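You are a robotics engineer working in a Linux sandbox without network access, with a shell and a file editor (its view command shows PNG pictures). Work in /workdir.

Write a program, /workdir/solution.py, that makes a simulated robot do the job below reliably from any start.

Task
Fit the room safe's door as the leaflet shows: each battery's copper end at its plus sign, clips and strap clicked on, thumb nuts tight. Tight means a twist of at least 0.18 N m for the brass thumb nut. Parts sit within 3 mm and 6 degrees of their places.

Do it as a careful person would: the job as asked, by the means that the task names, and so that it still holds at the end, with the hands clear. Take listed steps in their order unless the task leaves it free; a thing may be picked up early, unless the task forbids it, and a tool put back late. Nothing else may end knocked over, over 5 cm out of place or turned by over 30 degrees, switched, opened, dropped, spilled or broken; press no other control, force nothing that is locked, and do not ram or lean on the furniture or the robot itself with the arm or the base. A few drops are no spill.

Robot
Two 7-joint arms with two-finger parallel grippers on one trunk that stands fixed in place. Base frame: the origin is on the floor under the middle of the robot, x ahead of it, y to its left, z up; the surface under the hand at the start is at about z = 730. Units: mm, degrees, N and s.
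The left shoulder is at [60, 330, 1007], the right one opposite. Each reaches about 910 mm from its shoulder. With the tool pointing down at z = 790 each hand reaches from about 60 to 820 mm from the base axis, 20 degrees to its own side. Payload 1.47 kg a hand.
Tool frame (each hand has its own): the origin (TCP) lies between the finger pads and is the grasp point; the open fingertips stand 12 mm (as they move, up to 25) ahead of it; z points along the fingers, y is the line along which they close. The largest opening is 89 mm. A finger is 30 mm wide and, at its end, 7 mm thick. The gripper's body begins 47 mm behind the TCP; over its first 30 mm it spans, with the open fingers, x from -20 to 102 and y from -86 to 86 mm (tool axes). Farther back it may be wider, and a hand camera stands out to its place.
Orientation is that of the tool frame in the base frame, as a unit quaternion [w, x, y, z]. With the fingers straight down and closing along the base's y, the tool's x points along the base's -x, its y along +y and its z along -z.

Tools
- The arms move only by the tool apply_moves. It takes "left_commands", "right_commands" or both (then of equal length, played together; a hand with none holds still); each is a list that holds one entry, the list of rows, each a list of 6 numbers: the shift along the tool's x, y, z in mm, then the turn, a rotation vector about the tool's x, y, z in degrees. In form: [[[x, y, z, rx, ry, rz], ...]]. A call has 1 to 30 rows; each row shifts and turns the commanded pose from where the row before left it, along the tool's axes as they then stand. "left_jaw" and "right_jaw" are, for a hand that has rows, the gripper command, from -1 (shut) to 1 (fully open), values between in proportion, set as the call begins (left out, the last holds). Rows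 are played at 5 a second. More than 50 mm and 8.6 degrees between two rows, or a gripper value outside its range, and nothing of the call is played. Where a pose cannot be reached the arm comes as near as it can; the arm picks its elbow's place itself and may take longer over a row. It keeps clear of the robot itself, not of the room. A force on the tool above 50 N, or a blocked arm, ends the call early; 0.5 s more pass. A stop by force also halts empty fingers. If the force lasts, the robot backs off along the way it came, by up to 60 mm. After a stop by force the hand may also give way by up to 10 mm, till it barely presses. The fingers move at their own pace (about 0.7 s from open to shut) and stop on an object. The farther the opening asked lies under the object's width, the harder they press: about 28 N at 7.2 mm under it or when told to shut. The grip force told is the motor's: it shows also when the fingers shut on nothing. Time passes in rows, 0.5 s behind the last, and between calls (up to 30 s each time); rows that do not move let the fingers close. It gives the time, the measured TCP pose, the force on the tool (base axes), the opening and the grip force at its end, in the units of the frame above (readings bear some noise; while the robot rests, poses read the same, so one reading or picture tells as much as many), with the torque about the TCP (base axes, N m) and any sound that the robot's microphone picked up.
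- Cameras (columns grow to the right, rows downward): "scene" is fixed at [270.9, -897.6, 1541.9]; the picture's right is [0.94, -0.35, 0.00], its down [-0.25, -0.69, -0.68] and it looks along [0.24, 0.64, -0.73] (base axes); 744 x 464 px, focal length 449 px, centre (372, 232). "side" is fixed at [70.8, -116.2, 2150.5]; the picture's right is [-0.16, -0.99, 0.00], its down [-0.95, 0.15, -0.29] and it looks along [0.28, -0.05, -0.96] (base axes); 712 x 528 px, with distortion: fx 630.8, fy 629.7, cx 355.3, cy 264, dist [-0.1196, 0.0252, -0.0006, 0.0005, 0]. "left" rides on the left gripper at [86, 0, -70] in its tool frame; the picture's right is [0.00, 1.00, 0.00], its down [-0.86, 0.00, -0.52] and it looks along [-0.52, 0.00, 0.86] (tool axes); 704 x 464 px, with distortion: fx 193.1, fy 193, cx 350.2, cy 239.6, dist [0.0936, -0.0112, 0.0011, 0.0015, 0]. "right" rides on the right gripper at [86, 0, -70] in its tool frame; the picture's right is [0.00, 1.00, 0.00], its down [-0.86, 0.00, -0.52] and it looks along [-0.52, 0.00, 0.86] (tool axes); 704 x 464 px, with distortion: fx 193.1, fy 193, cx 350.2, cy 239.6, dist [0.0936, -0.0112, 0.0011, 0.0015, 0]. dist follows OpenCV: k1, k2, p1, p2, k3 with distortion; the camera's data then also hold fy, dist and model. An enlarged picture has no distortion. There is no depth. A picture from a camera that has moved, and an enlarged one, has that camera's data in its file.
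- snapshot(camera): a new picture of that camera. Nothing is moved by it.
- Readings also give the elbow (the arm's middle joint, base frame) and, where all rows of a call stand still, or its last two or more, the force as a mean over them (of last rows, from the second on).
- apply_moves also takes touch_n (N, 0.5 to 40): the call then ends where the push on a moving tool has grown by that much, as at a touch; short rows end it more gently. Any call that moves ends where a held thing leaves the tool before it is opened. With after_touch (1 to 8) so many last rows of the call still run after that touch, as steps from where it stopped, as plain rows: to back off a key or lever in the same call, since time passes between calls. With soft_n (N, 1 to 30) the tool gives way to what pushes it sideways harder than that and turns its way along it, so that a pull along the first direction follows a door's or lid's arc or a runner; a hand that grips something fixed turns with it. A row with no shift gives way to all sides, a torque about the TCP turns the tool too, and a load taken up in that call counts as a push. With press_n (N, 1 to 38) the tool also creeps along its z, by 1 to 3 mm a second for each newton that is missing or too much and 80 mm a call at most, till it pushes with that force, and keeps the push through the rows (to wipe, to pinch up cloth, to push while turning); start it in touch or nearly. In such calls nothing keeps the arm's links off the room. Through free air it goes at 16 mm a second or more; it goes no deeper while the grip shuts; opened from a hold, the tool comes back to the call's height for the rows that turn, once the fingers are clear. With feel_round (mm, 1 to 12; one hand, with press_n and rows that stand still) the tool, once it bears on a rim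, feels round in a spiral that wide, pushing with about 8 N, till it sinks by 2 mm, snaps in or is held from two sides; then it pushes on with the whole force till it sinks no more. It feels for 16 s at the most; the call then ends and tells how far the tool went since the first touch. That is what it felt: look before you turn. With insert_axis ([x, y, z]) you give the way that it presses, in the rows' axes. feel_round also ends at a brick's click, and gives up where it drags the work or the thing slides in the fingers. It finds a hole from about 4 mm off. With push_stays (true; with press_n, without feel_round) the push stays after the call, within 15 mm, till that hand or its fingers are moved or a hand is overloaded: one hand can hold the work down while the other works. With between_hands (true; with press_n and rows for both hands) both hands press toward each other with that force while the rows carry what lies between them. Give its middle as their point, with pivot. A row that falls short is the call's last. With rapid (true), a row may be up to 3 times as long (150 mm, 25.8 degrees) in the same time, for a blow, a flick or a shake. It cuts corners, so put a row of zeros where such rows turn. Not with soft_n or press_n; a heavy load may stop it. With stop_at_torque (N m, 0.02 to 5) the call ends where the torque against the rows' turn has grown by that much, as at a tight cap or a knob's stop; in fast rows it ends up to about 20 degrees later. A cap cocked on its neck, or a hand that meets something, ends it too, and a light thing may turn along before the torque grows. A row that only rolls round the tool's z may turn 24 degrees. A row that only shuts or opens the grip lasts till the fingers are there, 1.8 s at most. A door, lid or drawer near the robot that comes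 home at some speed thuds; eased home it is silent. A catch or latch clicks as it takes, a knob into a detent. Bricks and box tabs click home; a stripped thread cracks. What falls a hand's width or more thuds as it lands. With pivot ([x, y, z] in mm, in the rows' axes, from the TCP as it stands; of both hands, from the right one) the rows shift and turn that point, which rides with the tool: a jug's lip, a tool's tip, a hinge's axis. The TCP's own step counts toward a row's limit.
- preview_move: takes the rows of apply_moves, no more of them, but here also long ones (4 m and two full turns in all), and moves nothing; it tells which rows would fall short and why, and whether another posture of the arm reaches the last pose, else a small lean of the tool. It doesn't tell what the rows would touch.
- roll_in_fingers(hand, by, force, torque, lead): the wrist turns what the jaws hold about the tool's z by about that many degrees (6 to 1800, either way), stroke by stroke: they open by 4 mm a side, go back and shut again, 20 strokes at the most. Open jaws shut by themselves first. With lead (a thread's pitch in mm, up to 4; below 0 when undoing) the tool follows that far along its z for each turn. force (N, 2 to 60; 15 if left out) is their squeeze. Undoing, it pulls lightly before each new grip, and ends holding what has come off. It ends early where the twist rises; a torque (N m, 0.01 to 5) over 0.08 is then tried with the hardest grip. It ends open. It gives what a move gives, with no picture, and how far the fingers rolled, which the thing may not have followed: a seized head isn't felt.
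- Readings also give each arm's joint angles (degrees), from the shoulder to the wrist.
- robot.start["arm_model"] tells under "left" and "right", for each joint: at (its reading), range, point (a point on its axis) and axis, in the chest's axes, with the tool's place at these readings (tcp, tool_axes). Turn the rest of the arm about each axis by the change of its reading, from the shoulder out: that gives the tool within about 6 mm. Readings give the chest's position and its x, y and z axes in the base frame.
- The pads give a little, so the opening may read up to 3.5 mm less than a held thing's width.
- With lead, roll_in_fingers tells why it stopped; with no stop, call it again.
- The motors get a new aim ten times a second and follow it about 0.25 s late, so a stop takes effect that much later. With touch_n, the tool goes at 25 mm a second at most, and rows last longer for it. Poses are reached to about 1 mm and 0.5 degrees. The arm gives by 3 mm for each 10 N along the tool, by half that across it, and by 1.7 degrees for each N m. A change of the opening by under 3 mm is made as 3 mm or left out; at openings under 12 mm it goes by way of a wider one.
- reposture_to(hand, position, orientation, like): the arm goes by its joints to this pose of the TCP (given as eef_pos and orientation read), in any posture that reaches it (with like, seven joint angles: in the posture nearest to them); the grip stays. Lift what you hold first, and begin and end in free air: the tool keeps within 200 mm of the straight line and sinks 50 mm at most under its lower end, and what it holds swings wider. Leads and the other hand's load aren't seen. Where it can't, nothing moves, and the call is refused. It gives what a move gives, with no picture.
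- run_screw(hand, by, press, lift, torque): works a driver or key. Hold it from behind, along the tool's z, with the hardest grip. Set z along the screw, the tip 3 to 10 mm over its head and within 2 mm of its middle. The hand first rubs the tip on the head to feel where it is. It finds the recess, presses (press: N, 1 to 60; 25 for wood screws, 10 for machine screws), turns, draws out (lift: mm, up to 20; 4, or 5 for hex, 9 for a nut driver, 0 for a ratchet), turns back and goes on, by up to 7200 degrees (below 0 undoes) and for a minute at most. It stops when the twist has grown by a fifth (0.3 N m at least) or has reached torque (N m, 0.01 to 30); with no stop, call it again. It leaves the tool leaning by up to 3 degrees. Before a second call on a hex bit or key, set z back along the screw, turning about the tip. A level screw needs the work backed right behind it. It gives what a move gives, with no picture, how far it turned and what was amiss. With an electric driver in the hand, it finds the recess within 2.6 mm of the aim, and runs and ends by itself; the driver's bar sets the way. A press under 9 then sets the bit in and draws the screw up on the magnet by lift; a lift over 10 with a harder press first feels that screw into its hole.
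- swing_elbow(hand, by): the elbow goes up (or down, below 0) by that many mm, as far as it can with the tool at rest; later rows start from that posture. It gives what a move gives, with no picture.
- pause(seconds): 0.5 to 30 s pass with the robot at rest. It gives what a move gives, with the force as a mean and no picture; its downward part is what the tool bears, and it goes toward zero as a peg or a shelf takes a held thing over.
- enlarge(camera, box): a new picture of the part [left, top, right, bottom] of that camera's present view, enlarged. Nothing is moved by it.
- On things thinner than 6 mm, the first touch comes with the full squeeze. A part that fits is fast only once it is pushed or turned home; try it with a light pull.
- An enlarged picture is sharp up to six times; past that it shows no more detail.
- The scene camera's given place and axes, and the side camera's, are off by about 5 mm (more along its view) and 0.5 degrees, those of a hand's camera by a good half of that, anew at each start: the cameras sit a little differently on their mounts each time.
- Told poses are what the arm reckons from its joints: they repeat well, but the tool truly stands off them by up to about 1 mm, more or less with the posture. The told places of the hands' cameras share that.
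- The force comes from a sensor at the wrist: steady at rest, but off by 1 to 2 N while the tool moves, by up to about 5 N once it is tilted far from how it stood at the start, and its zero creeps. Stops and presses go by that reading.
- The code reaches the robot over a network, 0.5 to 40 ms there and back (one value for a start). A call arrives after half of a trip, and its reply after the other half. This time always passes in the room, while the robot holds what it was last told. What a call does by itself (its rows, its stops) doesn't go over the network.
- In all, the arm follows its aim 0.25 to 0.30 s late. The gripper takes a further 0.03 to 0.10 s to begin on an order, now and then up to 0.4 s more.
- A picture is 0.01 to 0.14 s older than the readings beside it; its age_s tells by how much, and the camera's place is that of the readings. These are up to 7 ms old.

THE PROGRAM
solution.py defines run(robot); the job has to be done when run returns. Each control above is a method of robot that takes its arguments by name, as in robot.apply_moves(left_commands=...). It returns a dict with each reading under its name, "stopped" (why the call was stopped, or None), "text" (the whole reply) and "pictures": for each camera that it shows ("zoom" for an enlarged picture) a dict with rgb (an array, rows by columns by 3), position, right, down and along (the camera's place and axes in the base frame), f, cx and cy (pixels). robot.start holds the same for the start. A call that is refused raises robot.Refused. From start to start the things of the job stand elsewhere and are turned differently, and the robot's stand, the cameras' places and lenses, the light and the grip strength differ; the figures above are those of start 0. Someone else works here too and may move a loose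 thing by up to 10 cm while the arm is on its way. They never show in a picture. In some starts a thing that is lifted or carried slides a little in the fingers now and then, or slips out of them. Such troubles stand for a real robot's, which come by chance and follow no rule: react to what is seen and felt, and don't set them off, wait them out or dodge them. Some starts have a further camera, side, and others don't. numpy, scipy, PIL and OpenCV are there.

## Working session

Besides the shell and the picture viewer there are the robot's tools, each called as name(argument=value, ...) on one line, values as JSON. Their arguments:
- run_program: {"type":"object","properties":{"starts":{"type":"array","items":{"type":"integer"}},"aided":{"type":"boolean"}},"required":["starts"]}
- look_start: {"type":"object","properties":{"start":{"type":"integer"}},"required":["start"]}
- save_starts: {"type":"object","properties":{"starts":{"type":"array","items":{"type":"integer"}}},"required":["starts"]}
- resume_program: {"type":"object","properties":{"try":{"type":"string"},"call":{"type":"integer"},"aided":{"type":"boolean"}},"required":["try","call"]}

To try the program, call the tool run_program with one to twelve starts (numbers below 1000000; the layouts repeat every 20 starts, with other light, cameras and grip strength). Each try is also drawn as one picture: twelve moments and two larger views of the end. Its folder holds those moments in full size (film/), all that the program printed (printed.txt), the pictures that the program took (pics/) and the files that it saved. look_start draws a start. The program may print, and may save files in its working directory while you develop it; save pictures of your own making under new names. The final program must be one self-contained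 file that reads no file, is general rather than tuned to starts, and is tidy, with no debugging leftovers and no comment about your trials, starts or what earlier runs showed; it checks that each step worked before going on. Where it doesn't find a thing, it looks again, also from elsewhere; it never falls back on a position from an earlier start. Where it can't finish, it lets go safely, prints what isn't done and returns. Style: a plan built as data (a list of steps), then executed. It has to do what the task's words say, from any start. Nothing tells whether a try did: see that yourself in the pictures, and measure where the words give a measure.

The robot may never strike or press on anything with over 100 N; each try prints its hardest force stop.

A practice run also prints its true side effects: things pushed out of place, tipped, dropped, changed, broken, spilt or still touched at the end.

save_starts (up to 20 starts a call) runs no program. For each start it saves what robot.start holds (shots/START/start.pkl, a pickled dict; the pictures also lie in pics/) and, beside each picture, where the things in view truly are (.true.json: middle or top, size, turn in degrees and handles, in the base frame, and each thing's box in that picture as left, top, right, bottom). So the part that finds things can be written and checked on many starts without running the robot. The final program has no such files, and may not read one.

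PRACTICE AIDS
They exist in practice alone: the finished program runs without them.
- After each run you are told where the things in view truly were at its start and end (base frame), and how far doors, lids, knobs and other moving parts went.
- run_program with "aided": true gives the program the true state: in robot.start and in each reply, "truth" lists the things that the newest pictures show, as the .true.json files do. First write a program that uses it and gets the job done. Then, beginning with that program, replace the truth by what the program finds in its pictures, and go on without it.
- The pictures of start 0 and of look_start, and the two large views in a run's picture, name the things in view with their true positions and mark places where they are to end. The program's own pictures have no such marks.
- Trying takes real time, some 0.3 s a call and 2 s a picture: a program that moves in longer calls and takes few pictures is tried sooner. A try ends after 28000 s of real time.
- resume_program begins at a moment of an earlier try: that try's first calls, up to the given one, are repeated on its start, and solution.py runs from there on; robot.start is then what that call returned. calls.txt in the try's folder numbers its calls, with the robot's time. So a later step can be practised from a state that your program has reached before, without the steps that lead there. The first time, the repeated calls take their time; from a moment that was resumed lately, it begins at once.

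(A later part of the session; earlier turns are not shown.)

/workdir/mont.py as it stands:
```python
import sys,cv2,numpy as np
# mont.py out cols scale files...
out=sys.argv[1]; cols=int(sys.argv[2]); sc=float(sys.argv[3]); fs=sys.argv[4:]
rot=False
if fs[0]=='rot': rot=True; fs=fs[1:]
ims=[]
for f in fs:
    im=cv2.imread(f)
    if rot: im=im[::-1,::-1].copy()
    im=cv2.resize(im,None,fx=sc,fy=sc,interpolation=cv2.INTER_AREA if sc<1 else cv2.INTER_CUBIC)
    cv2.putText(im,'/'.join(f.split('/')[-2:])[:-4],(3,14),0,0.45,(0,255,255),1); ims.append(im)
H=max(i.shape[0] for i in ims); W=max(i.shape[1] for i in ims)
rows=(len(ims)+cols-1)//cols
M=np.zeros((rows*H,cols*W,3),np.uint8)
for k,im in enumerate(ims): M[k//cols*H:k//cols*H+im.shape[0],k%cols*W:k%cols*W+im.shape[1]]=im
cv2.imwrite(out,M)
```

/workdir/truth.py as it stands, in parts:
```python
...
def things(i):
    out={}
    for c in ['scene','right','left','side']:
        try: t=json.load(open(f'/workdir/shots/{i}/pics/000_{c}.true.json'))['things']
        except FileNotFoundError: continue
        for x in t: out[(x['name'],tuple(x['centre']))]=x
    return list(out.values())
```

View /workdir/tmp/m.png

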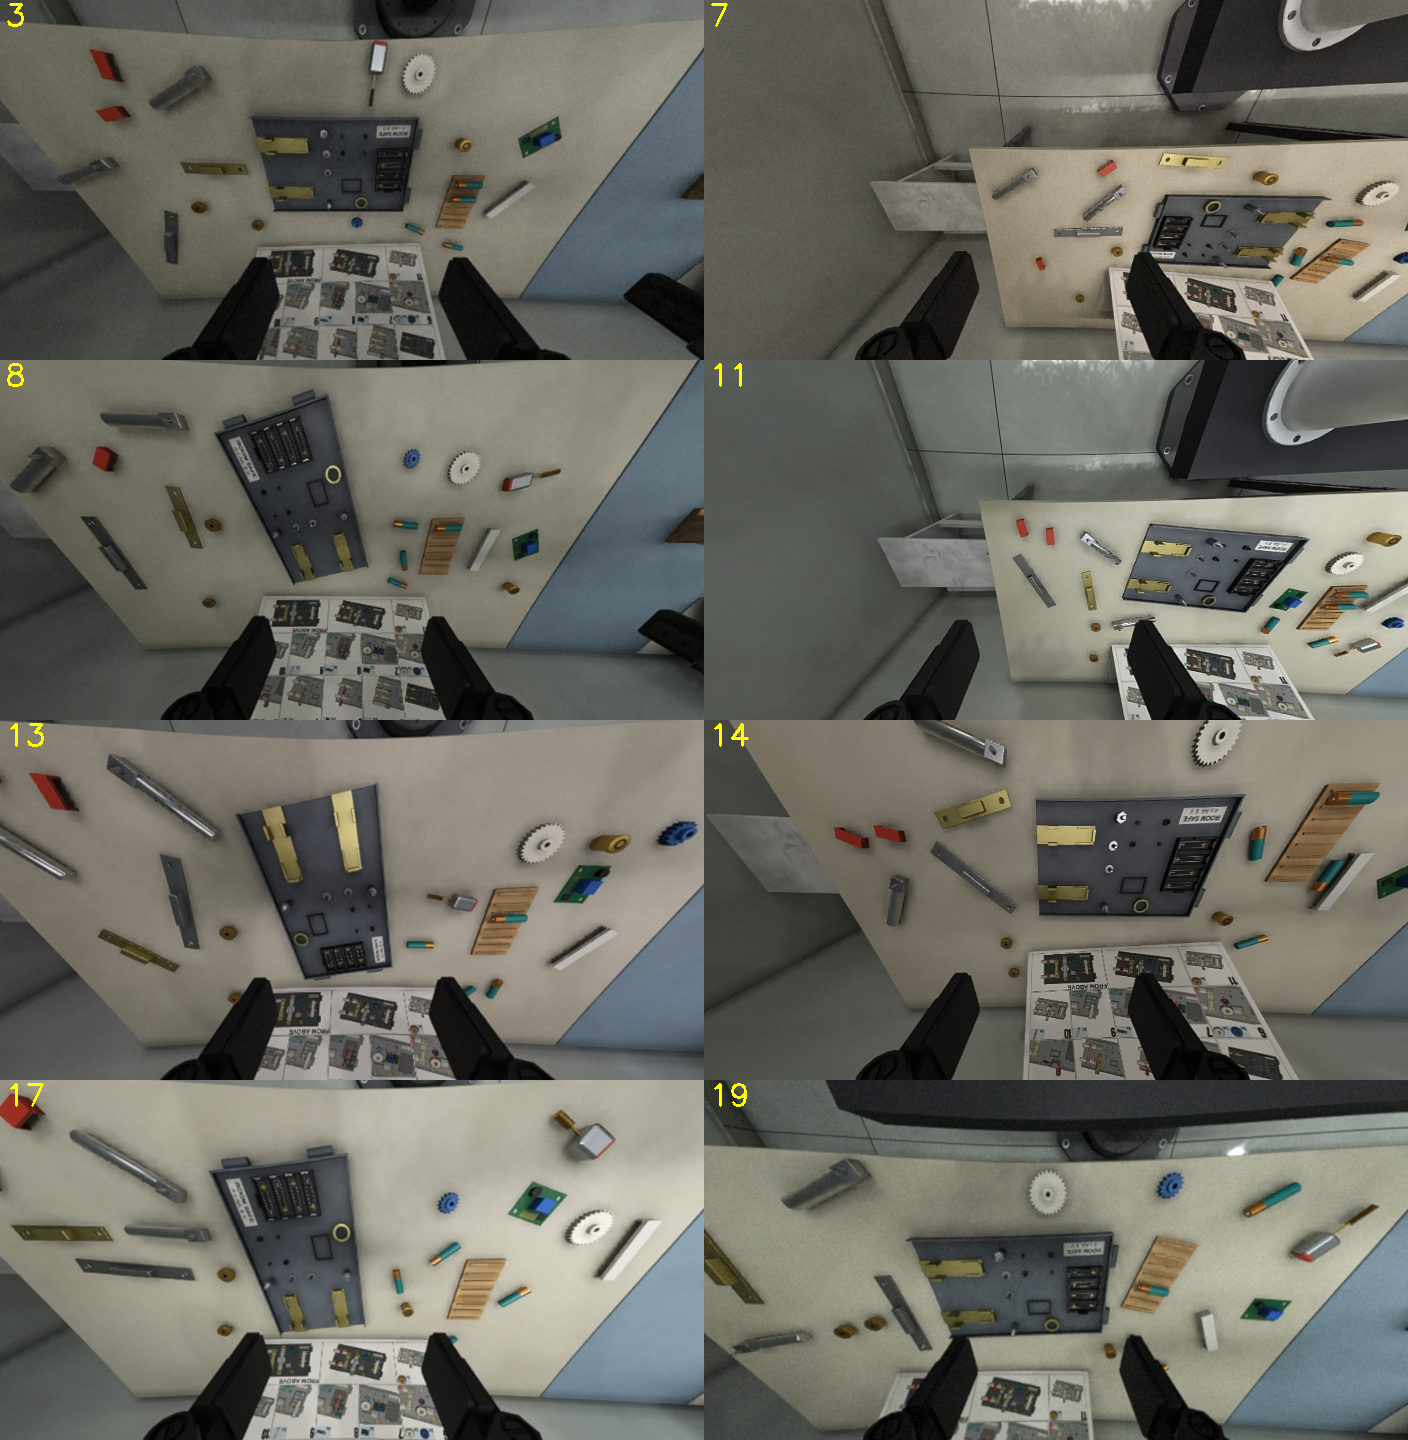

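```bash
cd /workdir; mkdir -p src; cat > src/a_geometry.py <<'EOF'
# ---------------------------------------------------------------- geometry
# Poses are 4x4 matrices in the base frame. Lengths are mm, angles degrees.

TABLE = 730.0
UP = np.array([0.0, 0.0, 1.0])


def turn(vector):
    """Rotation matrix of a rotation vector."""
    return cv2.Rodrigues(np.radians(np.asarray(vector, float)))[0]


def turn_of(matrix):
    """Rotation vector of a rotation matrix."""
    return Rotation.from_matrix(matrix[:3, :3]).as_rotvec(degrees=True)


def pose(position=(0, 0, 0), rotation=(0, 0, 0)):
    result = np.eye(4)
    result[:3, :3] = turn(rotation)
    result[:3, 3] = position
    return result


def flat(x, y, z, yaw=0.0):
    return pose((x, y, z), (0, 0, yaw))


def inverse(frame):
    result = np.eye(4)
    result[:3, :3] = frame[:3, :3].T
    result[:3, 3] = -frame[:3, :3].T @ frame[:3, 3]
    return result


def carry(frame, points):
    return np.asarray(points, float) @ frame[:3, :3].T + frame[:3, 3]


def shifted(frame, offset):
    result = frame.copy()
    result[:3, 3] += offset
    return result


def unit(vectors):
    return vectors / np.maximum(np.linalg.norm(vectors, axis=-1, keepdims=True), 1e-9)


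def wrap(angle, period=360.0):
    return (angle + period / 2) % period - period / 2


def heading(vector):
    return math.degrees(math.atan2(vector[1], vector[0]))


def bearing(angle):
    return np.array([math.cos(math.radians(angle)), math.sin(math.radians(angle)), 0.0])


def apart(first, second):
    """Level distance between two poses."""
    return float(np.linalg.norm(first[:2, 3] - second[:2, 3]))


FINGERS_DOWN = pose(rotation=(180, 0, 0))


def hand_pose(position, yaw, lean=(0, 0, 0)):
    """Fingers down with the camera side toward yaw, then leant by a level rotation vector."""
    return pose(position, lean) @ flat(0, 0, 0, yaw) @ FINGERS_DOWN


def lean_toward(direction, angle):
    """The lean that swings the fingertips toward a compass direction."""
    return bearing(direction - 90) * angle


def yaw_and_lean(tool):
    """The inverse of hand_pose."""
    axis = np.cross(-UP, tool[:3, 2])
    lean = unit(axis) * math.degrees(math.atan2(np.linalg.norm(axis), -tool[2, 2]))
    return heading(turn(-lean) @ tool[:3, 0]), lean


class Chain:
    """An arm's kinematics, from the model that the robot gives."""

    def __init__(self, model, chest):
        self.zero = np.array(model["at"])
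        self.limits = np.array(model["range"])
        self.points = carry(chest, model["point"])
        self.axes = unit(np.array(model["axis"]) @ chest[:3, :3].T)
        self.tool = pose(model["tcp"])
        self.tool[:3, :3] = Rotation.from_matrix(np.array(model["tool_axes"]).T).as_matrix()
        self.tool = chest @ self.tool
        self.shoulder = self.points[0]
        self.sense = np.sign(self.axes[0, 2])

    def forward(self, joints):
        """The tool's pose, and each joint's point and axis."""
        rotation, offset = np.eye(3), np.zeros(3)
        points, axes = np.empty((7, 3)), np.empty((7, 3))
        for i, angle in enumerate(joints - self.zero):
            points[i], axes[i] = rotation @ self.points[i] + offset, rotation @ self.axes[i]
            step = turn(axes[i] * angle)
            rotation, offset = step @ rotation, step @ (offset - points[i]) + points[i]
        frame = np.eye(4)
        frame[:3, :3], frame[:3, 3] = rotation, offset
        return frame @ self.tool, points, axes

    def azimuth(self, tool):
        return heading(tool[:3, 3] - self.shoulder)

    def solve(self, tool, swivel=0.0):
        """Elbow-up joint angles that reach a pose with room to spare, or None."""
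        joints = np.array([self.sense * self.azimuth(tool), 15.0, swivel, 100.0, 0.0, 65.0, 0.0])
        frame, _, axes = self.forward(joints)
        joints[6] = wrap(yaw_and_lean(tool)[0] - yaw_and_lean(frame)[0]) * np.sign(axes[6, 2])
        free = [0, 1, 3, 4, 5, 6]
        for _ in range(25):
            frame, points, axes = self.forward(joints)
            error = np.r_[tool[:3, 3] - frame[:3, 3],
                          np.radians(turn_of(tool[:3, :3] @ frame[:3, :3].T)) * 200]
            if np.abs(error).max() < 0.5:
                joints[6] = wrap(joints[6])
                inside = (joints > self.limits[:, 0] + 7) & (joints < self.limits[:, 1] - 7)
                return joints if inside.all() and joints[3] > 42 else None
            jacobian = np.c_[np.cross(axes, frame[:3, 3] - points), axes * 200][free].T
            step = np.linalg.solve(jacobian.T @ jacobian + 25 * np.eye(6), jacobian.T @ error)
            joints[free] += np.degrees(step) * min(1.0, 0.5 / np.abs(step).max())
        return None
EOF
cat > src/head.py <<'EOF'
import math
from dataclasses import dataclass, field

import cv2
import numpy as np
from scipy.spatial.transform import Rotation

EOF
cat > lib1.py <<'EOF'
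import pickle, time
class Y:
    def __init__(s, robot):
        s.r=robot; s.last=dict(robot.start)
        ch=pose(s.last['chest position']); ch[:3,:3]=np.array(s.last['chest axes']).T
        s.ch={h:Chain(robot.start['arm_model'][h],ch) for h in ('left','right')}
        s.cmd={h:s.at(h) for h in s.ch}
    def upd(s,r): s.last.update(r); return r
    def at(s,h):
        q=s.last[h+'_orientation']; T=pose(s.last[h+'_eef_pos']); T[:3,:3]=Rotation.from_quat([*q[1:],q[0]]).as_matrix(); return T
    def jump(s,h,T):
        q=s.ch[h].solve(T); x,y,z,w=Rotation.from_matrix(T[:3,:3]).as_quat()
        r=s.upd(s.r.reposture_to(hand=h,position=T[:3,3].tolist(),orientation=[w,x,y,z],like=q.tolist())); s.cmd[h]=T; return r
    def go(s,h,T,step=48,jaw=None,**kw):
        A=s.cmd[h]; c=s.ch[h]; q=c.solve(T)
        if q is None: print('no ik',T[:3,3]); return None
        y0,l0=yaw_and_lean(A); y1,l1=yaw_and_lean(T)
        want=c.azimuth(T)-c.azimuth(A)-c.sense*(q[6]-s.last[h+'_joint angles'][6])
        dy=want+wrap(y1-y0-want)
        n=int(max(1,np.ceil(np.linalg.norm(T[:3,3]-A[:3,3])/step),np.ceil(np.hypot(dy,np.linalg.norm(l1-l0))/8.2)))
        rows=[];P=A
        for t in np.arange(1,n+1)/n:
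            Q=hand_pose(A[:3,3]*(1-t)+T[:3,3]*t,y0+dy*t,l0*(1-t)+l1*t); D=inverse(P)@Q; rows.append([*map(float,D[:3,3]),*map(float,turn_of(D))]); P=Q
        s.cmd[h]=T
        while rows:
            a={h+'_commands':[rows[:30]]}
            if jaw is not None: a[h+'_jaw']=jaw
            r=s.upd(s.r.apply_moves(**a,**kw)); rows=rows[30:]
            if r['stopped']: s.cmd[h]=s.at(h); break
        return r
    def save(s,name,pic,h=None):
        pic=dict(pic); pic['tool']=s.at(h) if h in s.ch else None; pic['hand']=h; pic['width']=s.last.get(f'{h}_width')
        cv2.imwrite(name+'.png',pic['rgb'][:,:,::-1]); pickle.dump(pic,open(name+'.pkl','wb'))
    def zc(s,h,name,k,u=350,v=239):
        w=704/k/2; hh=464/k/2
        r=s.r.enlarge(camera=h,box=[int(u-w),int(v-hh),int(u+w),int(v+hh)]); s.save(name,r['pictures']['zoom'],h)
    def view(s,h,target,dist,yaw,pitch,k,name,v=190):
        T=hand_pose((0,0,0),yaw,lean_toward(yaw,pitch)); a=unit(np.array([-0.5166,0,0.8562])+np.array([-0.8562,0,-0.5166])*(v-239.6)/193)
        T[:3,3]=np.array(target)-T[:3,:3]@(a*dist+[86,0,-70])
        if T[2,3]<800: T[:3,3]-=T[:3,:3]@a*(800-T[2,3])/-(T[:3,:3]@a)[2]
        r=s.go(h,T)
        if r: s.zc(h,name,k,v=v); print(name,np.round(s.at(h)[:3,3]-T[:3,3],1),s.last[h+'_joint angles'],r['stopped'])
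EOF
cat src/head.py src/a_geometry.py lib1.py > solution.py; cat >> solution.py <<'EOF'
def run(robot):
    x=Y(robot); h='right'; t=time.time()
    r=x.jump(h,hand_pose((450,-300,980),0)); print(r['text'],time.time()-t)
    r=x.jump('left',hand_pose((400,330,1000),0)); print(r['left_joint angles'],r['time'],time.time()-t)
    D=flat(602.5,-194.5,740,95); k=0
    for yaw,pitch,pts in [(0,17,[(-95,0),(0,0),(90,0)]),(-90,-15,[(90,0),(0,0),(-95,0)]),(-150,-15,[(-95,0),(0,0),(90,0)]),(0,-15,[(90,20),(0,20),(-95,20)]),(95,-15,[(-95,0),(0,0),(90,0)]),(95,17,[(0,0)])]:
        for u,v in pts:
            x.view(h,carry(D,[u,v,0]),200,yaw,pitch,3,f'd{k}'); k+=1
    P={'barrel':([452,-67,743],6,0),'sgear':([510,1,738],6,0),'nut':([500,-455,735],6,0),'bar':([434,-426,742],3.5,-25),'clip':([436,-540,737],6,0),'bridge':([587,-561,738],2.5,-23)}
    for n,(p,z,y) in P.items():
        for i,(yaw,pitch) in enumerate([(0,17),(0,-30),(-80,-30)]):
            x.view(h,p,170,y+yaw,pitch,z,f'{n}{i}')
    x.view(h,[809,-483,738],190,-15,40,3.5,'yoke0'); x.view(h,[809,-483,738],190,-15,20,3.5,'yoke1'); x.view(h,[809,-483,738],220,-110,0,3.5,'yoke2')
    x.view(h,[860,-200,850],420,-100,10,1.7,'leaf0');x.view(h,[860,-200,850],420,0,50,1.7,'leaf1')
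    x.go(h,hand_pose((450,-350,980),0))
    h='left'
    Q={'lgear':([415,87,738],6,-30),'motor':([435,175,740],4.5,0),'board':([524,225,739],5,-22),'batt':([508,101,737],6,-40),'strap':([680,205,737],3.5,0),'rack':([655,15,740],2.8,-20)}
    for n,(p,z,y) in Q.items():
        for i,(yaw,pitch) in enumerate([(0,17),(0,-30),(90,-30)] if n not in('strap','rack') else [(0,17),(0,5),(110,-10)]):
            x.view(h,p,170 if n!='rack' else 200,y+yaw,pitch,z,f'{n}{i}')
    x.go(h,hand_pose((400,200,950),-20))
    x.go(h,hand_pose((400,100,950),-90,lean_toward(-90,10)))
    x.go(h,hand_pose((400,100,950),90,lean_toward(-90,50)))
    for i,(yaw,jaw) in enumerate([(0,1),(0,-0.4),(0,-1),(-90,-1)]):
        x.go('right',hand_pose((400,-150,900),yaw),jaw=jaw); x.upd(robot.apply_moves(right_commands=[[[0]*6]*2]))
        x.zc('left',f'grip{i}',2.5); pickle.dump((x.at('right'),x.last['right_width']),open(f'grip{i}_r.pkl','wb'))
    h='right'
    for w in (0,12,16,20,26,34,46,60,89):
        x.go(h,hand_pose((420,-170,765),0),jaw=w/44.5-1); x.upd(robot.apply_moves(right_commands=[[[0]*6]*2]))
        if w in (0,20,46,89): x.zc(h,f'jaw{w}',2.5,v=290)
        r=x.go(h,hand_pose((420,-170,735),0),step=2,touch_n=3); print(w,r['right_width'],r['right_eef_pos'],r['right_contact_force'],r['stopped'],r['time'])
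    x.go(h,hand_pose((420,-170,865),0))
    print('\n'*1500)
EOF
```

```text
(no output)
```

run_program(starts=[0])

```text
start 0: the program ran to its end; ended at 199 s after 156 calls; force stops 0; side effects: none; picture: runs/006_start0/film.png
truly, at the start (base frame, mm): safe door middle [603.0, -200.0, 750.0], turned 95.0 degrees; locking bar middle [407.0, -270.0, 745.0], turned -63.0 degrees; locking bar middle [434.0, -426.0, 745.0], turned 65.0 degrees; yoke middle [809.0, -483.0, 738.0], turned -15.0 degrees; large gear middle [415.0, 87.0, 738.0], turned -26.0 degrees; small gear middle [510.0, 1.0, 738.0], turned 5.0 degrees; worm motor middle [435.0, 175.0, 740.0], turned -50.0 degrees; circuit board middle [524.0, 225.0, 739.0], turned 68.0 degrees; key barrel middle [452.0, -67.0, 743.0], turned 34.0 degrees; double-a battery middle [604.0, 15.0, 743.0], turned -87.0 degrees; double-a battery middle [637.0, 17.0, 743.0], turned -87.0 degrees; double-a battery middle [508.0, 101.0, 737.0], turned -3.0 degrees; double-a battery middle [745.0, 127.0, 737.0], turned -19.0 degrees; gear bridge middle [587.0, -561.0, 738.0], turned 67.0 degrees; guide clip middle [436.0, -540.0, 737.0], turned 1.0 degrees; guide clip middle [523.0, -659.0, 737.0], turned -106.0 degrees
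truly, at the end (base frame, mm): safe door middle [603.0, -200.0, 750.0], turned 95.0 degrees; locking bar middle [407.0, -270.0, 745.0], turned -63.0 degrees; locking bar middle [434.0, -426.0, 745.0], turned 65.0 degrees; yoke middle [809.0, -483.0, 738.0], turned -15.0 degrees; large gear middle [415.0, 87.0, 738.0], turned -26.0 degrees; small gear middle [510.0, 1.0, 738.0], turned 5.0 degrees; worm motor middle [435.0, 175.0, 740.0], turned -50.0 degrees; circuit board middle [524.0, 225.0, 739.0], turned 68.0 degrees; key barrel middle [452.0, -67.0, 743.0], turned 34.0 degrees; double-a battery middle [604.0, 15.0, 743.0], turned -87.0 degrees; double-a battery middle [637.0, 17.0, 743.0], turned -87.0 degrees; double-a battery middle [508.0, 101.0, 737.0], turned -3.0 degrees; double-a battery middle [745.0, 127.0, 737.0], turned -19.0 degrees; gear bridge middle [587.0, -561.0, 738.0], turned 67.0 degrees; guide clip middle [436.0, -540.0, 737.0], turned 1.0 degrees; guide clip middle [523.0, -659.0, 737.0], turned -106.0 degrees
rce on the tool changed by as much as was asked; the commanded pose now lies on the row's line, as far along as the tool got 179.1
34 34.0 [420.1, -169.9, 754.5] [0.0, -0.3, 0.4] stopped in row 7 (right hand): the force on the tool changed by as much as was asked; the commanded pose now lies on the row's line, as far along as the tool got 183.4
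46 46.0 [419.8, -169.6, 753.4] [-0.3, -0.2, 0.1] stopped in row 8 (right hand): the force on the tool changed by as much as was asked; the commanded pose now lies on the row's line, as far along as the tool got 187.8
60 60.0 [420.1, -170.1, 751.1] [-0.3, -0.5, 0.7] stopped in row 9 (right hand): the force on the tool changed by as much as was asked; the commanded pose now lies on the row's line, as far along as the tool got 192.4
89 88.7 [420.3, -170.2, 742.1] [-0.1, -0.2, 0.5] stopped in row 13 (right hand): the force on the tool changed by as much as was asked; the commanded pose now lies on the row's line, as far along as the tool got 197.9
```

```bash
cd /workdir; grep . runs/006_start0/printed.txt | grep -v '^left_\|^chest' | cut -c1-200
```

```text
time: 3.7
right_eef_pos: [449.9, -300.2, 979.3]
right_orientation: [-0.001, 1.0, -0.001, 0.001]
right_contact_force: [0.0, -0.2, 0.0]
right_wrist_torque: [0.01, 0.01, -0.01]
right_width: 88.7
right_grip_force: 0.0
right_joint angles: [4.4, -15.6, -0.1, 131.0, 0.1, 64.4, 4.4]
right_elbow: [32.1, -331.8, 1302.9]
[0.2, -26.6, -0.2, 136.8, 0.1, 69.8, -0.3] 7.4 10.857428073883057
d0 [-0.3  0.3  0.4] [4.3, 5.5, 0.6, 138.5, -4.3, 19.0, 8.9] None
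d1 [-0.5 -0.5 -0. ] [13.3, 7.2, 2.9, 135.8, -14.5, 21.1, 29.2] None
d2 [-0.6 -0.3  0.1] [21.7, 11.6, 5.1, 129.1, -20.6, 25.5, 44.3] None
d3 [0.  0.2 0.1] [16.9, 23.9, 1.4, 104.6, 18.4, 48.2, 96.4] None
d4 [-0.2  0.5 -0.1] [9.8, 21.7, -1.0, 107.3, 20.0, 50.4, 86.0] None
d5 [ 0.2  0.9 -0.2] [2.5, 22.4, -4.1, 105.7, 20.5, 54.1, 76.3] None
d6 [ 0.1  0.9 -0.1] [15.8, 14.8, -13.6, 120.9, 19.6, 32.5, 137.6] None
d7 [ 0.1 -0.4  0.4] [24.9, 15.3, -12.2, 120.6, 14.5, 30.6, 152.0] None
no ik [ 591.2915427  -106.78493777  864.81971824]
d9 [-0.6  0.3  0.1] [12.2, 35.6, 12.1, 83.4, -1.2, 75.4, 23.5] None
d10 [-0.8  0.4 -0.2] [5.1, 31.6, 9.8, 89.5, -1.3, 73.8, 14.7] None
d11 [-0.2  0.9  0.2] [-1.6, 30.4, 6.7, 90.9, -2.1, 73.8, 5.7] None
d12 [ 0.3  0.8 -0.1] [-5.2, 24.0, 17.2, 104.0, -26.0, 57.3, -69.4] None
d13 [ 0.8 -1.3  0.4] [1.3, 27.7, 21.6, 98.8, -27.5, 62.5, -59.2] None
d14 [-0.1 -0.1  0.7] [10.2, 33.6, 23.0, 89.8, -27.9, 68.2, -51.8] None
d15 [-0.7 -1.3 -0.2] [-26.8, 27.7, 32.2, 106.8, 3.3, 49.9, -94.5] None
barrel0 [ 0.2  0.3 -0. ] [7.2, 0.5, 32.5, 148.1, -31.6, 20.9, 68.3] None
barrel1 [ 0.4  0.4 -0.7] [1.8, 36.0, 31.1, 93.9, -2.4, 80.3, 33.1] None
barrel2 [ 0.  -0.3 -0.4] [-5.7, 9.6, 28.8, 133.2, 41.0, 39.0, 70.1] None
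sgear0 [ 0.7  1.  -0.2] [25.3, 15.9, 17.4, 128.5, -35.7, 28.1, 72.0] None
sgear1 [-0.3  0.4 -0.4] [14.6, 54.0, 26.4, 62.4, -4.2, 92.2, 36.4] None
sgear2 [ 0.1 -1.  -0.1] [4.4, 23.1, 24.2, 116.9, 33.1, 37.5, 80.8] None
nut0 [-0.8 -0.4 -0.4] [-19.4, -3.0, 2.6, 156.1, 25.8, 11.7, -41.3] None
nut1 [-0.  -0.6 -0.2] [-18.6, 33.0, 7.9, 93.4, -9.9, 83.7, -6.9] None
nut2 [ 0.  -0.4  0. ] [-27.5, 22.6, -0.6, 110.9, 25.4, 68.2, 38.0] None
bar0 [-0.5  0.  -0.9] [-24.0, -19.7, 15.7, 171.4, 1.4, 11.4, 15.1] None
bar1 [0.2 0.3 0. ] [-24.8, 20.0, 8.5, 112.3, 1.5, 77.3, 8.2] None
bar2 [-0.1 -0.3 -0.5] [-30.3, 2.6, 0.0, 138.6, 36.8, 53.7, 48.9] None
clip0 [-0.9  0.4 -0.6] [-27.5, -6.4, -6.6, 157.9, 31.4, 16.6, -63.3] None
clip1 [-0.2 -1.   0. ] [-27.7, 26.1, 5.8, 104.0, -13.7, 78.5, -15.2] None
clip2 [-0.2  0.2 -0.2] [-36.7, 21.7, -3.6, 111.4, 21.0, 72.1, 28.7] None
bridge0 [-0.9  0.1 -0. ] [-24.1, 13.6, 0.3, 134.5, 0.4, 14.8, -0.9] None
no ik [ 600.09675748 -566.55924372  836.98366646]
bridge2 [-0.8 -1.  -0.3] [-35.1, 37.4, -0.3, 87.9, 29.8, 69.7, 53.7] None
yoke0 [-0.  -1.4  0.6] [-4.6, 37.7, -4.4, 113.5, 12.8, -11.0, -5.5] None
yoke1 [-0.2 -0.9 -0.3] [-1.5, 40.5, -11.5, 89.8, 10.4, 30.7, -2.1] None
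no ik [ 816.80096371 -461.56702835  878.72928918]
no ik [ 864.0966085  -176.76697871 1183.26784924]
leaf1 [-0.5 -1.5 -1.1] [25.7, -7.4, -12.9, 125.5, -42.9, 16.7, 49.2] None
lgear0 [-0.   0.5  0.7] [17.6, -10.0, 20.1, 163.5, 6.0, 9.3, 2.3] None
lgear1 [-0.1  0.5  0.2] [17.7, 29.2, 18.4, 100.4, -5.8, 81.6, 8.7] None
lgear2 [ 0.4 -0.4  0.4] [8.9, 9.0, 11.4, 131.7, 36.4, 51.4, 54.0] None
motor0 [-0.   0.1 -0. ] [4.2, -14.5, 25.9, 165.4, -8.8, 13.1, 38.4] None
motor1 [ 0.5 -0.3 -0.4] [4.9, 23.3, 13.6, 108.6, 4.0, 77.4, 16.9] None
motor2 [ 0.7 -0.2  0.5] [1.5, -1.2, 7.8, 144.7, 47.7, 41.7, 61.4] None
board0 [ 0.6 -0.2 -0. ] [3.7, -1.2, 8.7, 153.7, 16.0, 11.2, -24.9] None
board1 [ 0.8 -0.3  0.3] [9.2, 36.6, 7.4, 86.6, -7.3, 86.7, -3.4] None
board2 [ 1.1 -0.5  0.1] [0.3, 20.0, -0.6, 114.9, 31.8, 61.4, 48.3] None
batt0 [ 0.2 -0.4  0.4] [10.4, 3.8, 15.3, 148.1, 15.5, 12.1, -29.5] None
batt1 [ 0.3 -0.2  0.2] [23.4, 42.7, 9.2, 77.1, -10.2, 90.7, -5.3] None
batt2 [ 0.6 -0.6 -0.6] [12.6, 26.2, 2.3, 106.0, 28.9, 64.9, 48.3] None
strap0 [ 0.3 -0.8  0.3] [18.9, 22.7, -5.8, 120.6, -5.2, 20.3, 18.4] None
strap1 [-0.2 -2.  -0.6] [14.8, 28.7, -2.3, 103.7, 0.0, 42.8, 12.6] None
strap2 [ 0.8 -1.5  0.1] [23.4, 39.3, -16.7, 86.3, 24.3, 52.8, 106.6] None
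rack0 [ 1.4 -0.9 -0.8] [26.9, 25.3, 2.5, 109.7, -7.8, 28.7, 15.3] None
rack1 [ 0.6 -1.6 -0.3] [25.3, 34.6, 4.3, 88.3, -4.3, 52.3, 11.4] None
rack2 [ 0.5 -1.   0.2] [32.9, 44.2, -10.8, 71.8, 18.6, 61.4, 107.1] None
0 0.0 [420.9, -169.6, 754.1] [-0.2, -0.4, 0.1] stopped in row 6 (right hand): the force on the tool changed by as much as was asked; the commanded pose now lies on the row's line, as far along as the 
12 12.0 [419.7, -170.3, 755.4] [-0.2, -0.5, 0.5] stopped in row 7 (right hand): the force on the tool changed by as much as was asked; the commanded pose now lies on the row's line, as far along as th
16 16.0 [420.5, -170.2, 755.2] [0.0, -0.5, 0.0] stopped in row 7 (right hand): the force on the tool changed by as much as was asked; the commanded pose now lies on the row's line, as far along as the
20 19.9 [419.9, -169.4, 755.0] [0.0, -0.3, 0.5] stopped in row 7 (right hand): the force on the tool changed by as much as was asked; the commanded pose now lies on the row's line, as far along as the
26 26.0 [420.2, -170.6, 755.1] [-0.2, -0.3, 0.3] stopped in row 7 (right hand): the force on the tool changed by as much as was asked; the commanded pose now lies on the row's line, as far along as th
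34 34.0 [420.1, -169.9, 754.5] [0.0, -0.3, 0.4] stopped in row 7 (right hand): the force on the tool changed by as much as was asked; the commanded pose now lies on the row's line, as far along as the
46 46.0 [419.8, -169.6, 753.4] [-0.3, -0.2, 0.1] stopped in row 8 (right hand): the force on the tool changed by as much as was asked; the commanded pose now lies on the row's line, as far along as th
60 60.0 [420.1, -170.1, 751.1] [-0.3, -0.5, 0.7] stopped in row 9 (right hand): the force on the tool changed by as much as was asked; the commanded pose now lies on the row's line, as far along as th
89 88.7 [420.3, -170.2, 742.1] [-0.1, -0.2, 0.5] stopped in row 13 (right hand): the force on the tool changed by as much as was asked; the commanded pose now lies on the row's line, as far along as t
```

```bash
cd /workdir
d=runs/006_start0; python3 mont.py tmp/m.png 2 1 $d/grip{0,1,3}.png $d/leaf1.png $d/jaw{0,20}.png
```

```text
(no output)
```

View /workdir/tmp/m.png

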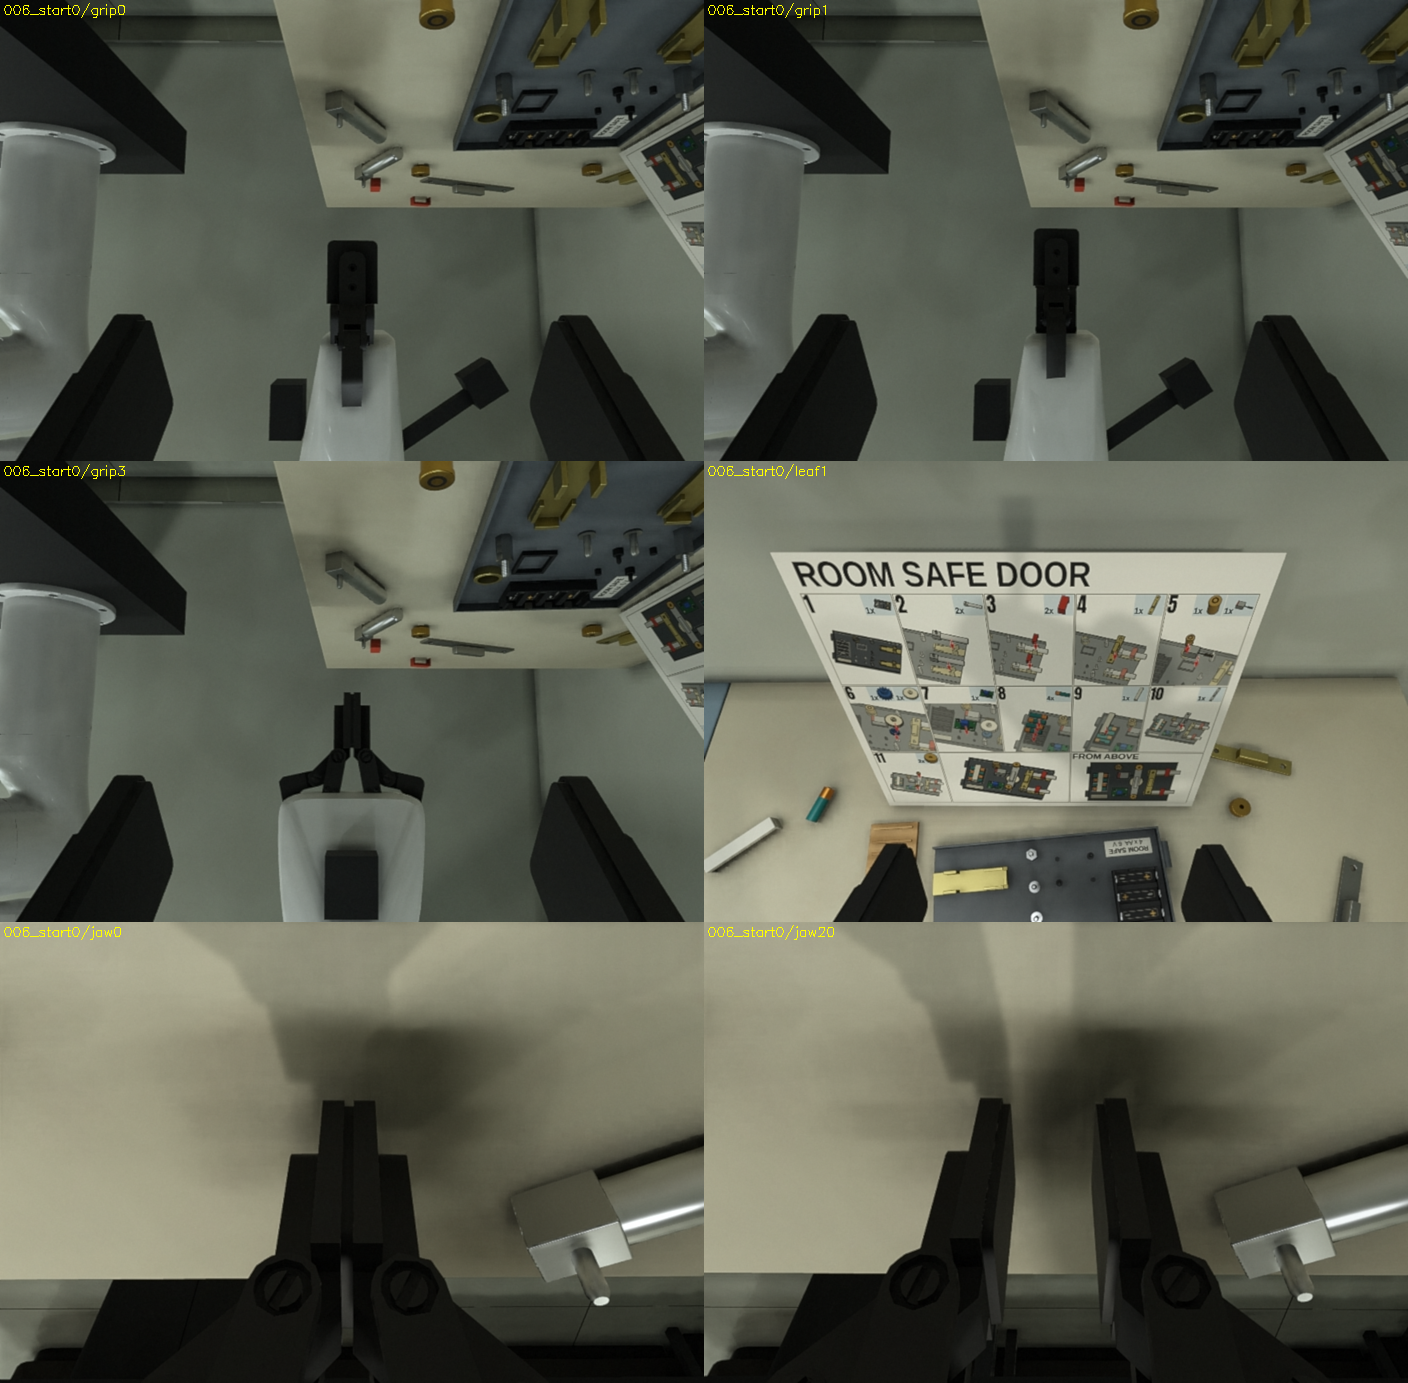

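```bash
cd /workdir; cat > src/b_shapes.py <<'EOF'


# ---------------------------------------------------------------- shapes

class Shape:
    """A rigid thing as a union of convex solids, with sample points along its edges.

    An edge sample holds: the core point of the rounded edge, its tangent, the normals of the
    two faces that meet there, the rounding radius and a weight.
    """

    def __init__(self, step):
        self.step = step
        self.solids = []
        self.edges = np.zeros((0, 14))
        self.spots = np.zeros((0, 6))
        self.paints = []
        self.hull = np.zeros((0, 3))

    def _edge(self, points, tangent, first, second, radius, weight=1.0):
        columns = [np.broadcast_to(c, points.shape) for c in (points, tangent, first, second)]
        rest = np.broadcast_to([radius, weight], (len(points), 2))
        self.edges = np.vstack([self.edges, np.hstack(columns + [rest])])

    def _along(self, start, end):
        count = max(1, round(np.linalg.norm(end - start) / self.step))
        return start + np.outer((np.arange(count) + 0.5) / count, end - start)

    def _round(self, radius, least=12):
        count = max(least, round(2 * math.pi * radius / self.step))
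        angles = np.arange(count) * 2 * math.pi / count
        return np.c_[np.cos(angles), np.sin(angles), 0 * angles]

    def _solid(self, corners, low, high, frame):
        """Add a convex prism; returns the outward normals of its sides."""
        normals = unit(np.cross(np.roll(corners, -1, 0) - corners, UP))
        faces = np.vstack([normals, UP, -UP]) @ frame[:3, :3].T
        offsets = np.r_[(normals * corners).sum(1), high, -low] + faces @ frame[:3, 3]
        self.solids.append(np.c_[faces, offsets])
        levels = np.linspace(low, high, 2 + int((high - low) / 4))
        rim = np.vstack([np.linspace(a, b, 2 + int(np.linalg.norm(b - a) / 4))[1:]
                         for a, b in zip(corners, np.roll(corners, -1, 0))])
        self.hull = np.vstack([self.hull] + [carry(frame, rim + UP * z) for z in levels])
        return normals

    def prism(self, corners, low, high, bevel=0.0, frame=np.eye(4), weight=1.0, foot=True):
        """An upright convex prism; its corners run counter-clockwise."""
        corners = np.c_[np.array(corners, float), np.zeros(len(corners))]
        normals = self._solid(corners, low, high, frame)
        before = np.roll(normals, 1, 0)
        core = corners - bevel * (normals + before) / (1 + (normals * before).sum(1))[:, None]
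        bottom, top = UP * (low + bevel), UP * (high - bevel)
        rotation = frame[:3, :3]
        for here, there, normal, last in zip(core, np.roll(core, -1, 0), normals, before):
            runs = [(here + top, there + top, UP), (here + bottom, here + top, last)]
            if foot:
                runs.append((here + bottom, there + bottom, -UP))
            for start, end, other in runs if weight else ():
                if np.linalg.norm(end - start) > 0.6 * self.step:
                    self._edge(carry(frame, self._along(start, end)), rotation @ unit(end - start),
                               rotation @ normal, rotation @ other, bevel, weight)
        return self

    def box(self, centre, size, low, high, **style):
        signs = np.array([(-1, -1), (1, -1), (1, 1), (-1, 1)])
        return self.prism(np.array(centre) + signs * np.array(size) / 2, low, high, **style)

    def rod(self, centre, radius, low, high, bevel=0.0, frame=np.eye(4), weight=1.0, foot=True):
        """An upright cylinder."""
        centre, rotation = np.array([*centre, 0.0]), frame[:3, :3]
        facets = np.array([bearing(angle) for angle in range(0, 360, 30)])
        self._solid(centre + facets * radius, low, high, frame)
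        if not weight:
            return self
        out = self._round(radius)
        for level, face in [(high - bevel, UP), (low + bevel, -UP)][:1 + foot]:
            self._edge(carry(frame, centre + out * (radius - bevel) + UP * level),
                       np.cross(UP, out) @ rotation.T, out @ rotation.T, rotation @ face,
                       bevel, weight)
        axis = carry(frame, self._along(centre + UP * (low + bevel), centre + UP * (high - bevel)))
        for sense in (1, -1):
            self._edge(axis, sense * rotation[:, 2], 0, 0, radius, weight)
        return self

    def circle(self, centre, radius, level, weight=1.0):
        """A hole's rim or a painted circle on a top face."""
        out = self._round(radius, 20)
        self._edge(np.array([*centre, level]) + out * radius, np.cross(UP, out), UP, UP, 0, weight)
        return self

    def outline(self, corners, level, weight=1.0):
        """A closed line on a top face."""
        corners = np.c_[np.array(corners, float), np.full(len(corners), level)]
        for start, end in zip(corners, np.roll(corners, -1, 0)):
            self._edge(self._along(start, end), unit(end - start), UP, UP, 0, weight)
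        return self

    def band(self, radius, level, frame):
        """A painted line round a cylinder."""
        out = self._round(radius)
        normal = out @ frame[:3, :3].T
        self._edge(carry(frame, out * radius + UP * level), np.cross(UP, out) @ frame[:3, :3].T,
                   normal, normal, 0)
        return self

    def paint(self, name, xs, ys, level):
        """Spots on top that show a known colour."""
        spots = [(x, y, level, 0, 0, 1) for x in xs for y in ys]
        self.spots = np.vstack([self.spots, spots])
        self.paints += [name] * len(spots)
        return self

    def contour(self, eye):
        """The edge samples that face an eye, all in the shape's frame: point, tangent, weight."""
        core, tangent, first, second = (self.edges[:, i:i + 3] for i in (0, 3, 6, 9))
        view = unit(eye - core)
        sees = np.c_[(first * view).sum(1), (second * view).sum(1)]
        middle, side = first + second, unit(np.cross(tangent, view))
        curved = ~middle.any(1)
        crease = sees.min(1) > 0.05
        side[(side * middle).sum(1) < 0] *= -1
        points = core + np.where(crease[:, None], unit(middle), side) * self.edges[:, 12:13]
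        weight = self.edges[:, 13] * np.where(crease & (self.edges[:, 12] > 0.35), 0.5, 1.0)
        keep = curved | (sees.max(1) > 0.15)
        return points[keep], tangent[keep], weight[keep]

    def hides(self, points, eye, margin):
        """Which points lie in or behind the solids, grown by margin; all in the shape's frame."""
        hidden = np.zeros(len(points), bool)
        for planes in self.solids:
            outside = points @ planes[:, :3].T - planes[:, 3] - margin
            at_eye = planes[:, :3] @ eye - planes[:, 3] - margin
            with np.errstate(divide="ignore", invalid="ignore"):
                crossing = outside / (outside - at_eye)
            enter = np.where(outside > 0, crossing, 0).max(1)
            leave = np.where(at_eye > 0, crossing, 1).min(1)
            hidden |= (enter < leave) & ~((outside > 0) & (at_eye > 0)).any(1)
        return hidden

    def distance(self, points):
        """How far points, in the shape's frame, lie outside it (a lower bound)."""
        return np.min([(points @ p[:, :3].T - p[:, 3]).max(1) for p in self.solids], axis=0)
EOF
cat > src/d_vision.py <<'EOF'


# ---------------------------------------------------------------- seeing

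def sample(image, pixels):
    """Bilinear samples of an image at an array of (column, row) places."""
    grid = np.asarray(pixels, np.float32).reshape(len(pixels), -1, 2)
    values = cv2.remap(image, grid, None, cv2.INTER_LINEAR, borderMode=cv2.BORDER_CONSTANT)
    return values.reshape(np.shape(pixels)[:-1] + image.shape[2:])


def edge_tensor(rgb, blur):
    """Per pixel: the squared relative colour slope along x, across and along y."""
    smooth = cv2.GaussianBlur(rgb.astype(np.float32), (0, 0), blur)
    level = cv2.GaussianBlur(smooth, (0, 0), 3 * blur + 2) + 25
    dx, dy = (cv2.Scharr(smooth, -1, *d, scale=1 / 32) / level for d in ((1, 0), (0, 1)))
    return np.dstack([(dx * dx).mean(2), (dx * dy).mean(2), (dy * dy).mean(2)])


class Picture:
    """A picture without distortion, and the camera that took it."""

    def __init__(self, data, mount=np.eye(4), screens=()):
        self.rgb = data["rgb"]
        self.focal = data["f"]
        self.centre = np.array([data["cx"], data["cy"]]) - 0.5
        self.told = pose(data["position"])
        self.told[:3, :3] = Rotation.from_matrix(
            np.c_[data["right"], data["down"], data["along"]]).as_matrix()
        self.camera = self.told @ mount
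        self.screens = list(screens)
        self.tensor = edge_tensor(self.rgb, 0.9)
        slope = np.sqrt(self.tensor[::4, ::4, 0] + self.tensor[::4, ::4, 2])
        self.grain = float(np.percentile(slope, 45))

    def project(self, points):
        local = carry(inverse(self.camera), points)
        return local[..., :2] / np.maximum(local[..., 2:], 1.0) * self.focal + self.centre

    def inside(self, pixels, border=3):
        limit = np.array(self.rgb.shape[1::-1]) - border
        return ((pixels > border) & (pixels < limit)).all(-1)

    def screened(self, points, others=()):
        """Which points are out of the picture, or behind the hand or other things."""
        hidden = ~self.inside(self.project(points))
        for shape, frame in [*self.screens, *others]:
            back = inverse(frame)
            hidden[~hidden] = shape.hides(carry(back, points[~hidden]),
                                          carry(back, self.camera[:3, 3]), 0.7)
        return hidden

    def contour(self, shape, frame, others=()):
        """A shape's visible edge samples in the base frame: point, tangent, weight."""
        eye = carry(inverse(frame), self.camera[:3, 3])
        points, tangent, weight = shape.contour(eye)
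        world = carry(frame, points)
        keep = ~self.screened(world, others)
        keep[keep] = ~shape.hides(points[keep] + unit(eye - points[keep]) * 1.5, eye, -0.1)
        return world[keep], tangent[keep] @ frame[:3, :3].T, weight[keep]

    def edges_near(self, points, tangent, reach):
        """Edges within reach mm to either side of contour samples.

        Gives each sample's sideways direction in space, the edges' offsets along it in mm and
        their strengths from 0 to 1.
        """
        sideways = unit(np.cross(tangent, points - self.camera[:3, 3]))
        pixels = self.project(points)
        along = unit(self.project(points + tangent * 0.1) - pixels)
        normal = along[:, ::-1] * [1, -1]
        scale = ((self.project(points + sideways * 0.1) - pixels) * normal).sum(1) * 10
        half = int(np.clip(reach * np.median(np.abs(scale)), 4, 60))
        steps = np.arange(-half, half + 1.0)
        places = pixels[:, None] + steps[:, None] * normal[:, None]
        tensor = sum(sample(self.tensor, places + k * along[:, None]) for k in (-1.5, 0, 1.5)) / 3
        nx, ny = normal[:, :1], normal[:, 1:]
        across = tensor[..., 0] * nx * nx + 2 * tensor[..., 1] * nx * ny + tensor[..., 2] * ny * ny
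        slope = np.sqrt(np.maximum(3 * across - 2 * (tensor[..., 0] + tensor[..., 2]), 0))
        left, middle, right = slope[:, :-2], slope[:, 1:-1], slope[:, 2:]
        peak = (middle > left) & (middle >= right)
        exact = steps[1:-1] + 0.5 * (right - left) / np.maximum(2 * middle - left - right, 1e-9)
        excess = np.maximum(middle - self.grain, 0) * peak
        strength = excess ** 2 / (excess ** 2 + (0.012 + self.grain) ** 2)
        best = np.argsort(-strength, axis=1)[:, :6]
        return (sideways, np.take_along_axis(exact, best, 1) / scale[:, None],
                np.take_along_axis(strength, best, 1))


def likeliest(offsets, strength, spread):
    """For each sample, the edge most likely to be its own: offset and trust."""
    trust = strength * np.exp(-0.5 * np.minimum((offsets / spread) ** 2, 50))
    best = trust.argmax(1)[:, None]
    return np.take_along_axis(offsets, best, 1)[:, 0], np.take_along_axis(trust, best, 1)[:, 0]


def twist_rows(points, sideways, frame):
    """How a small shift (mm) and turn (degrees) in a frame's axes move points sideways."""
    moment = np.cross(points - frame[:3, 3], sideways) * math.pi / 180
    return np.hstack([sideways @ frame[:3, :3], moment @ frame[:3, :3]])
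EOF
cat > dev.py <<'EOF'
import glob,pickle,sys,os
_src=open('/workdir/src/head.py').read()+''.join(open(f).read() for f in sorted(glob.glob('/workdir/src/[a-z]_*.py')))
exec(compile(_src,'/workdir/solution.py','exec'))
np.set_printoptions(precision=2,suppress=True,linewidth=170)
def ld(f): return pickle.load(open(f if f.endswith('.pkl') else f+'.pkl','rb'))
def ortho(pic,frame,xr,yr,z,s=4,grid=10):
    xs=np.arange(xr[0],xr[1],1/s); ys=np.arange(yr[1],yr[0],-1/s)
    X,Y=np.meshgrid(xs,ys); P=carry(frame,np.dstack([X,Y,X*0+z]))
    im=sample(pic.rgb,pic.project(P))[:,:,::-1].copy()
    im=(255*(im/255.)**0.7).astype(np.uint8); o=im.copy()
    for x in range(-(-xr[0]//grid)*grid,xr[1],grid):
        u=int((x-xr[0])*s); cv2.line(o,(u,0),(u,im.shape[0]),(0,255,255) if x%50 else (0,0,255),1)
    for y in range(-(-yr[0]//grid)*grid,yr[1],grid):
        v=int((yr[1]-y)*s); cv2.line(o,(0,v),(im.shape[1],v),(0,255,255) if y%50 else (0,0,255),1)
    im=cv2.addWeighted(im,.75,o,.25,0)
    for x in range(-(-xr[0]//grid)*grid,xr[1],grid): cv2.putText(im,str(x),(int((x-xr[0])*s)-8,10),0,.33,(255,255,255),1)
    for y in range(-(-yr[0]//grid)*grid,yr[1],grid): cv2.putText(im,str(y),(0,int((yr[1]-y)*s)+3),0,.33,(255,255,255),1)
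    return im
def overlay(pic,items,k=1,gamma=.7,im=None):
    if im is None: im=cv2.resize((255*(pic.rgb[:,:,::-1]/255.)**gamma).astype(np.uint8),None,fx=k,fy=k,interpolation=cv2.INTER_CUBIC)
    for i,it in enumerate(items):
        P,T,W=pic.contour(it[0],it[1],it[2] if len(it)>2 else ())
        for u,v in (pic.project(P)+.5)*k-.5: cv2.circle(im,(int(u*16),int(v*16)),12,[(0,0,255),(255,0,255),(0,255,0),(255,255,0)][i%4],-1,cv2.LINE_AA,4)
    return im
def tile(ims,cols,out='/workdir/tmp/m.png',labels=None):
    H=max(i.shape[0] for i in ims); W=max(i.shape[1] for i in ims); rows=-(-len(ims)//cols)
    M=np.zeros((rows*H,cols*W,3),np.uint8)
    for k,im in enumerate(ims):
        M[k//cols*H:k//cols*H+im.shape[0],k%cols*W:k%cols*W+im.shape[1]]=im
        if labels: cv2.putText(M,str(labels[k]),(k%cols*W+3,k//cols*H+14),0,.45,(0,255,255),1)
    cv2.imwrite(out,M)
EOF
python3 - <<'EOF'
from dev import *
from scipy.optimize import least_squares
# hand-eye from feature matches between the door views
names=[f'd{k}' for k in range(16) if k!=8]
D=[ld('runs/006_start0/'+n) for n in names]; P=[Picture(d) for d in D]
print(np.round(inverse(D[0]['tool'])@P[0].told,4))
F=flat(602.5,-194.5,730,95)
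im=[ortho(P[0],F,(-170,-20),(-100,100),4,5),ortho(P[1],F,(-40,60),(-100,100),4,5),ortho(P[2],F,(40,160),(-100,100),4,5)]
cv2.imwrite('tmp/m.png',np.hstack(im))
for p in P[:3]: print(carry(inverse(F),p.camera[:3,3]))
EOF
```

```text
[[  0.    -0.86  -0.52  86.01]
 [  1.     0.    -0.     0.3 ]
 [  0.    -0.52   0.86 -69.55]
 [  0.     0.     0.     1.  ]]
[-95.13   1.5  210.1 ]
[ -0.55   1.75 210.2 ]
[ 89.9    1.77 209.8 ]
```

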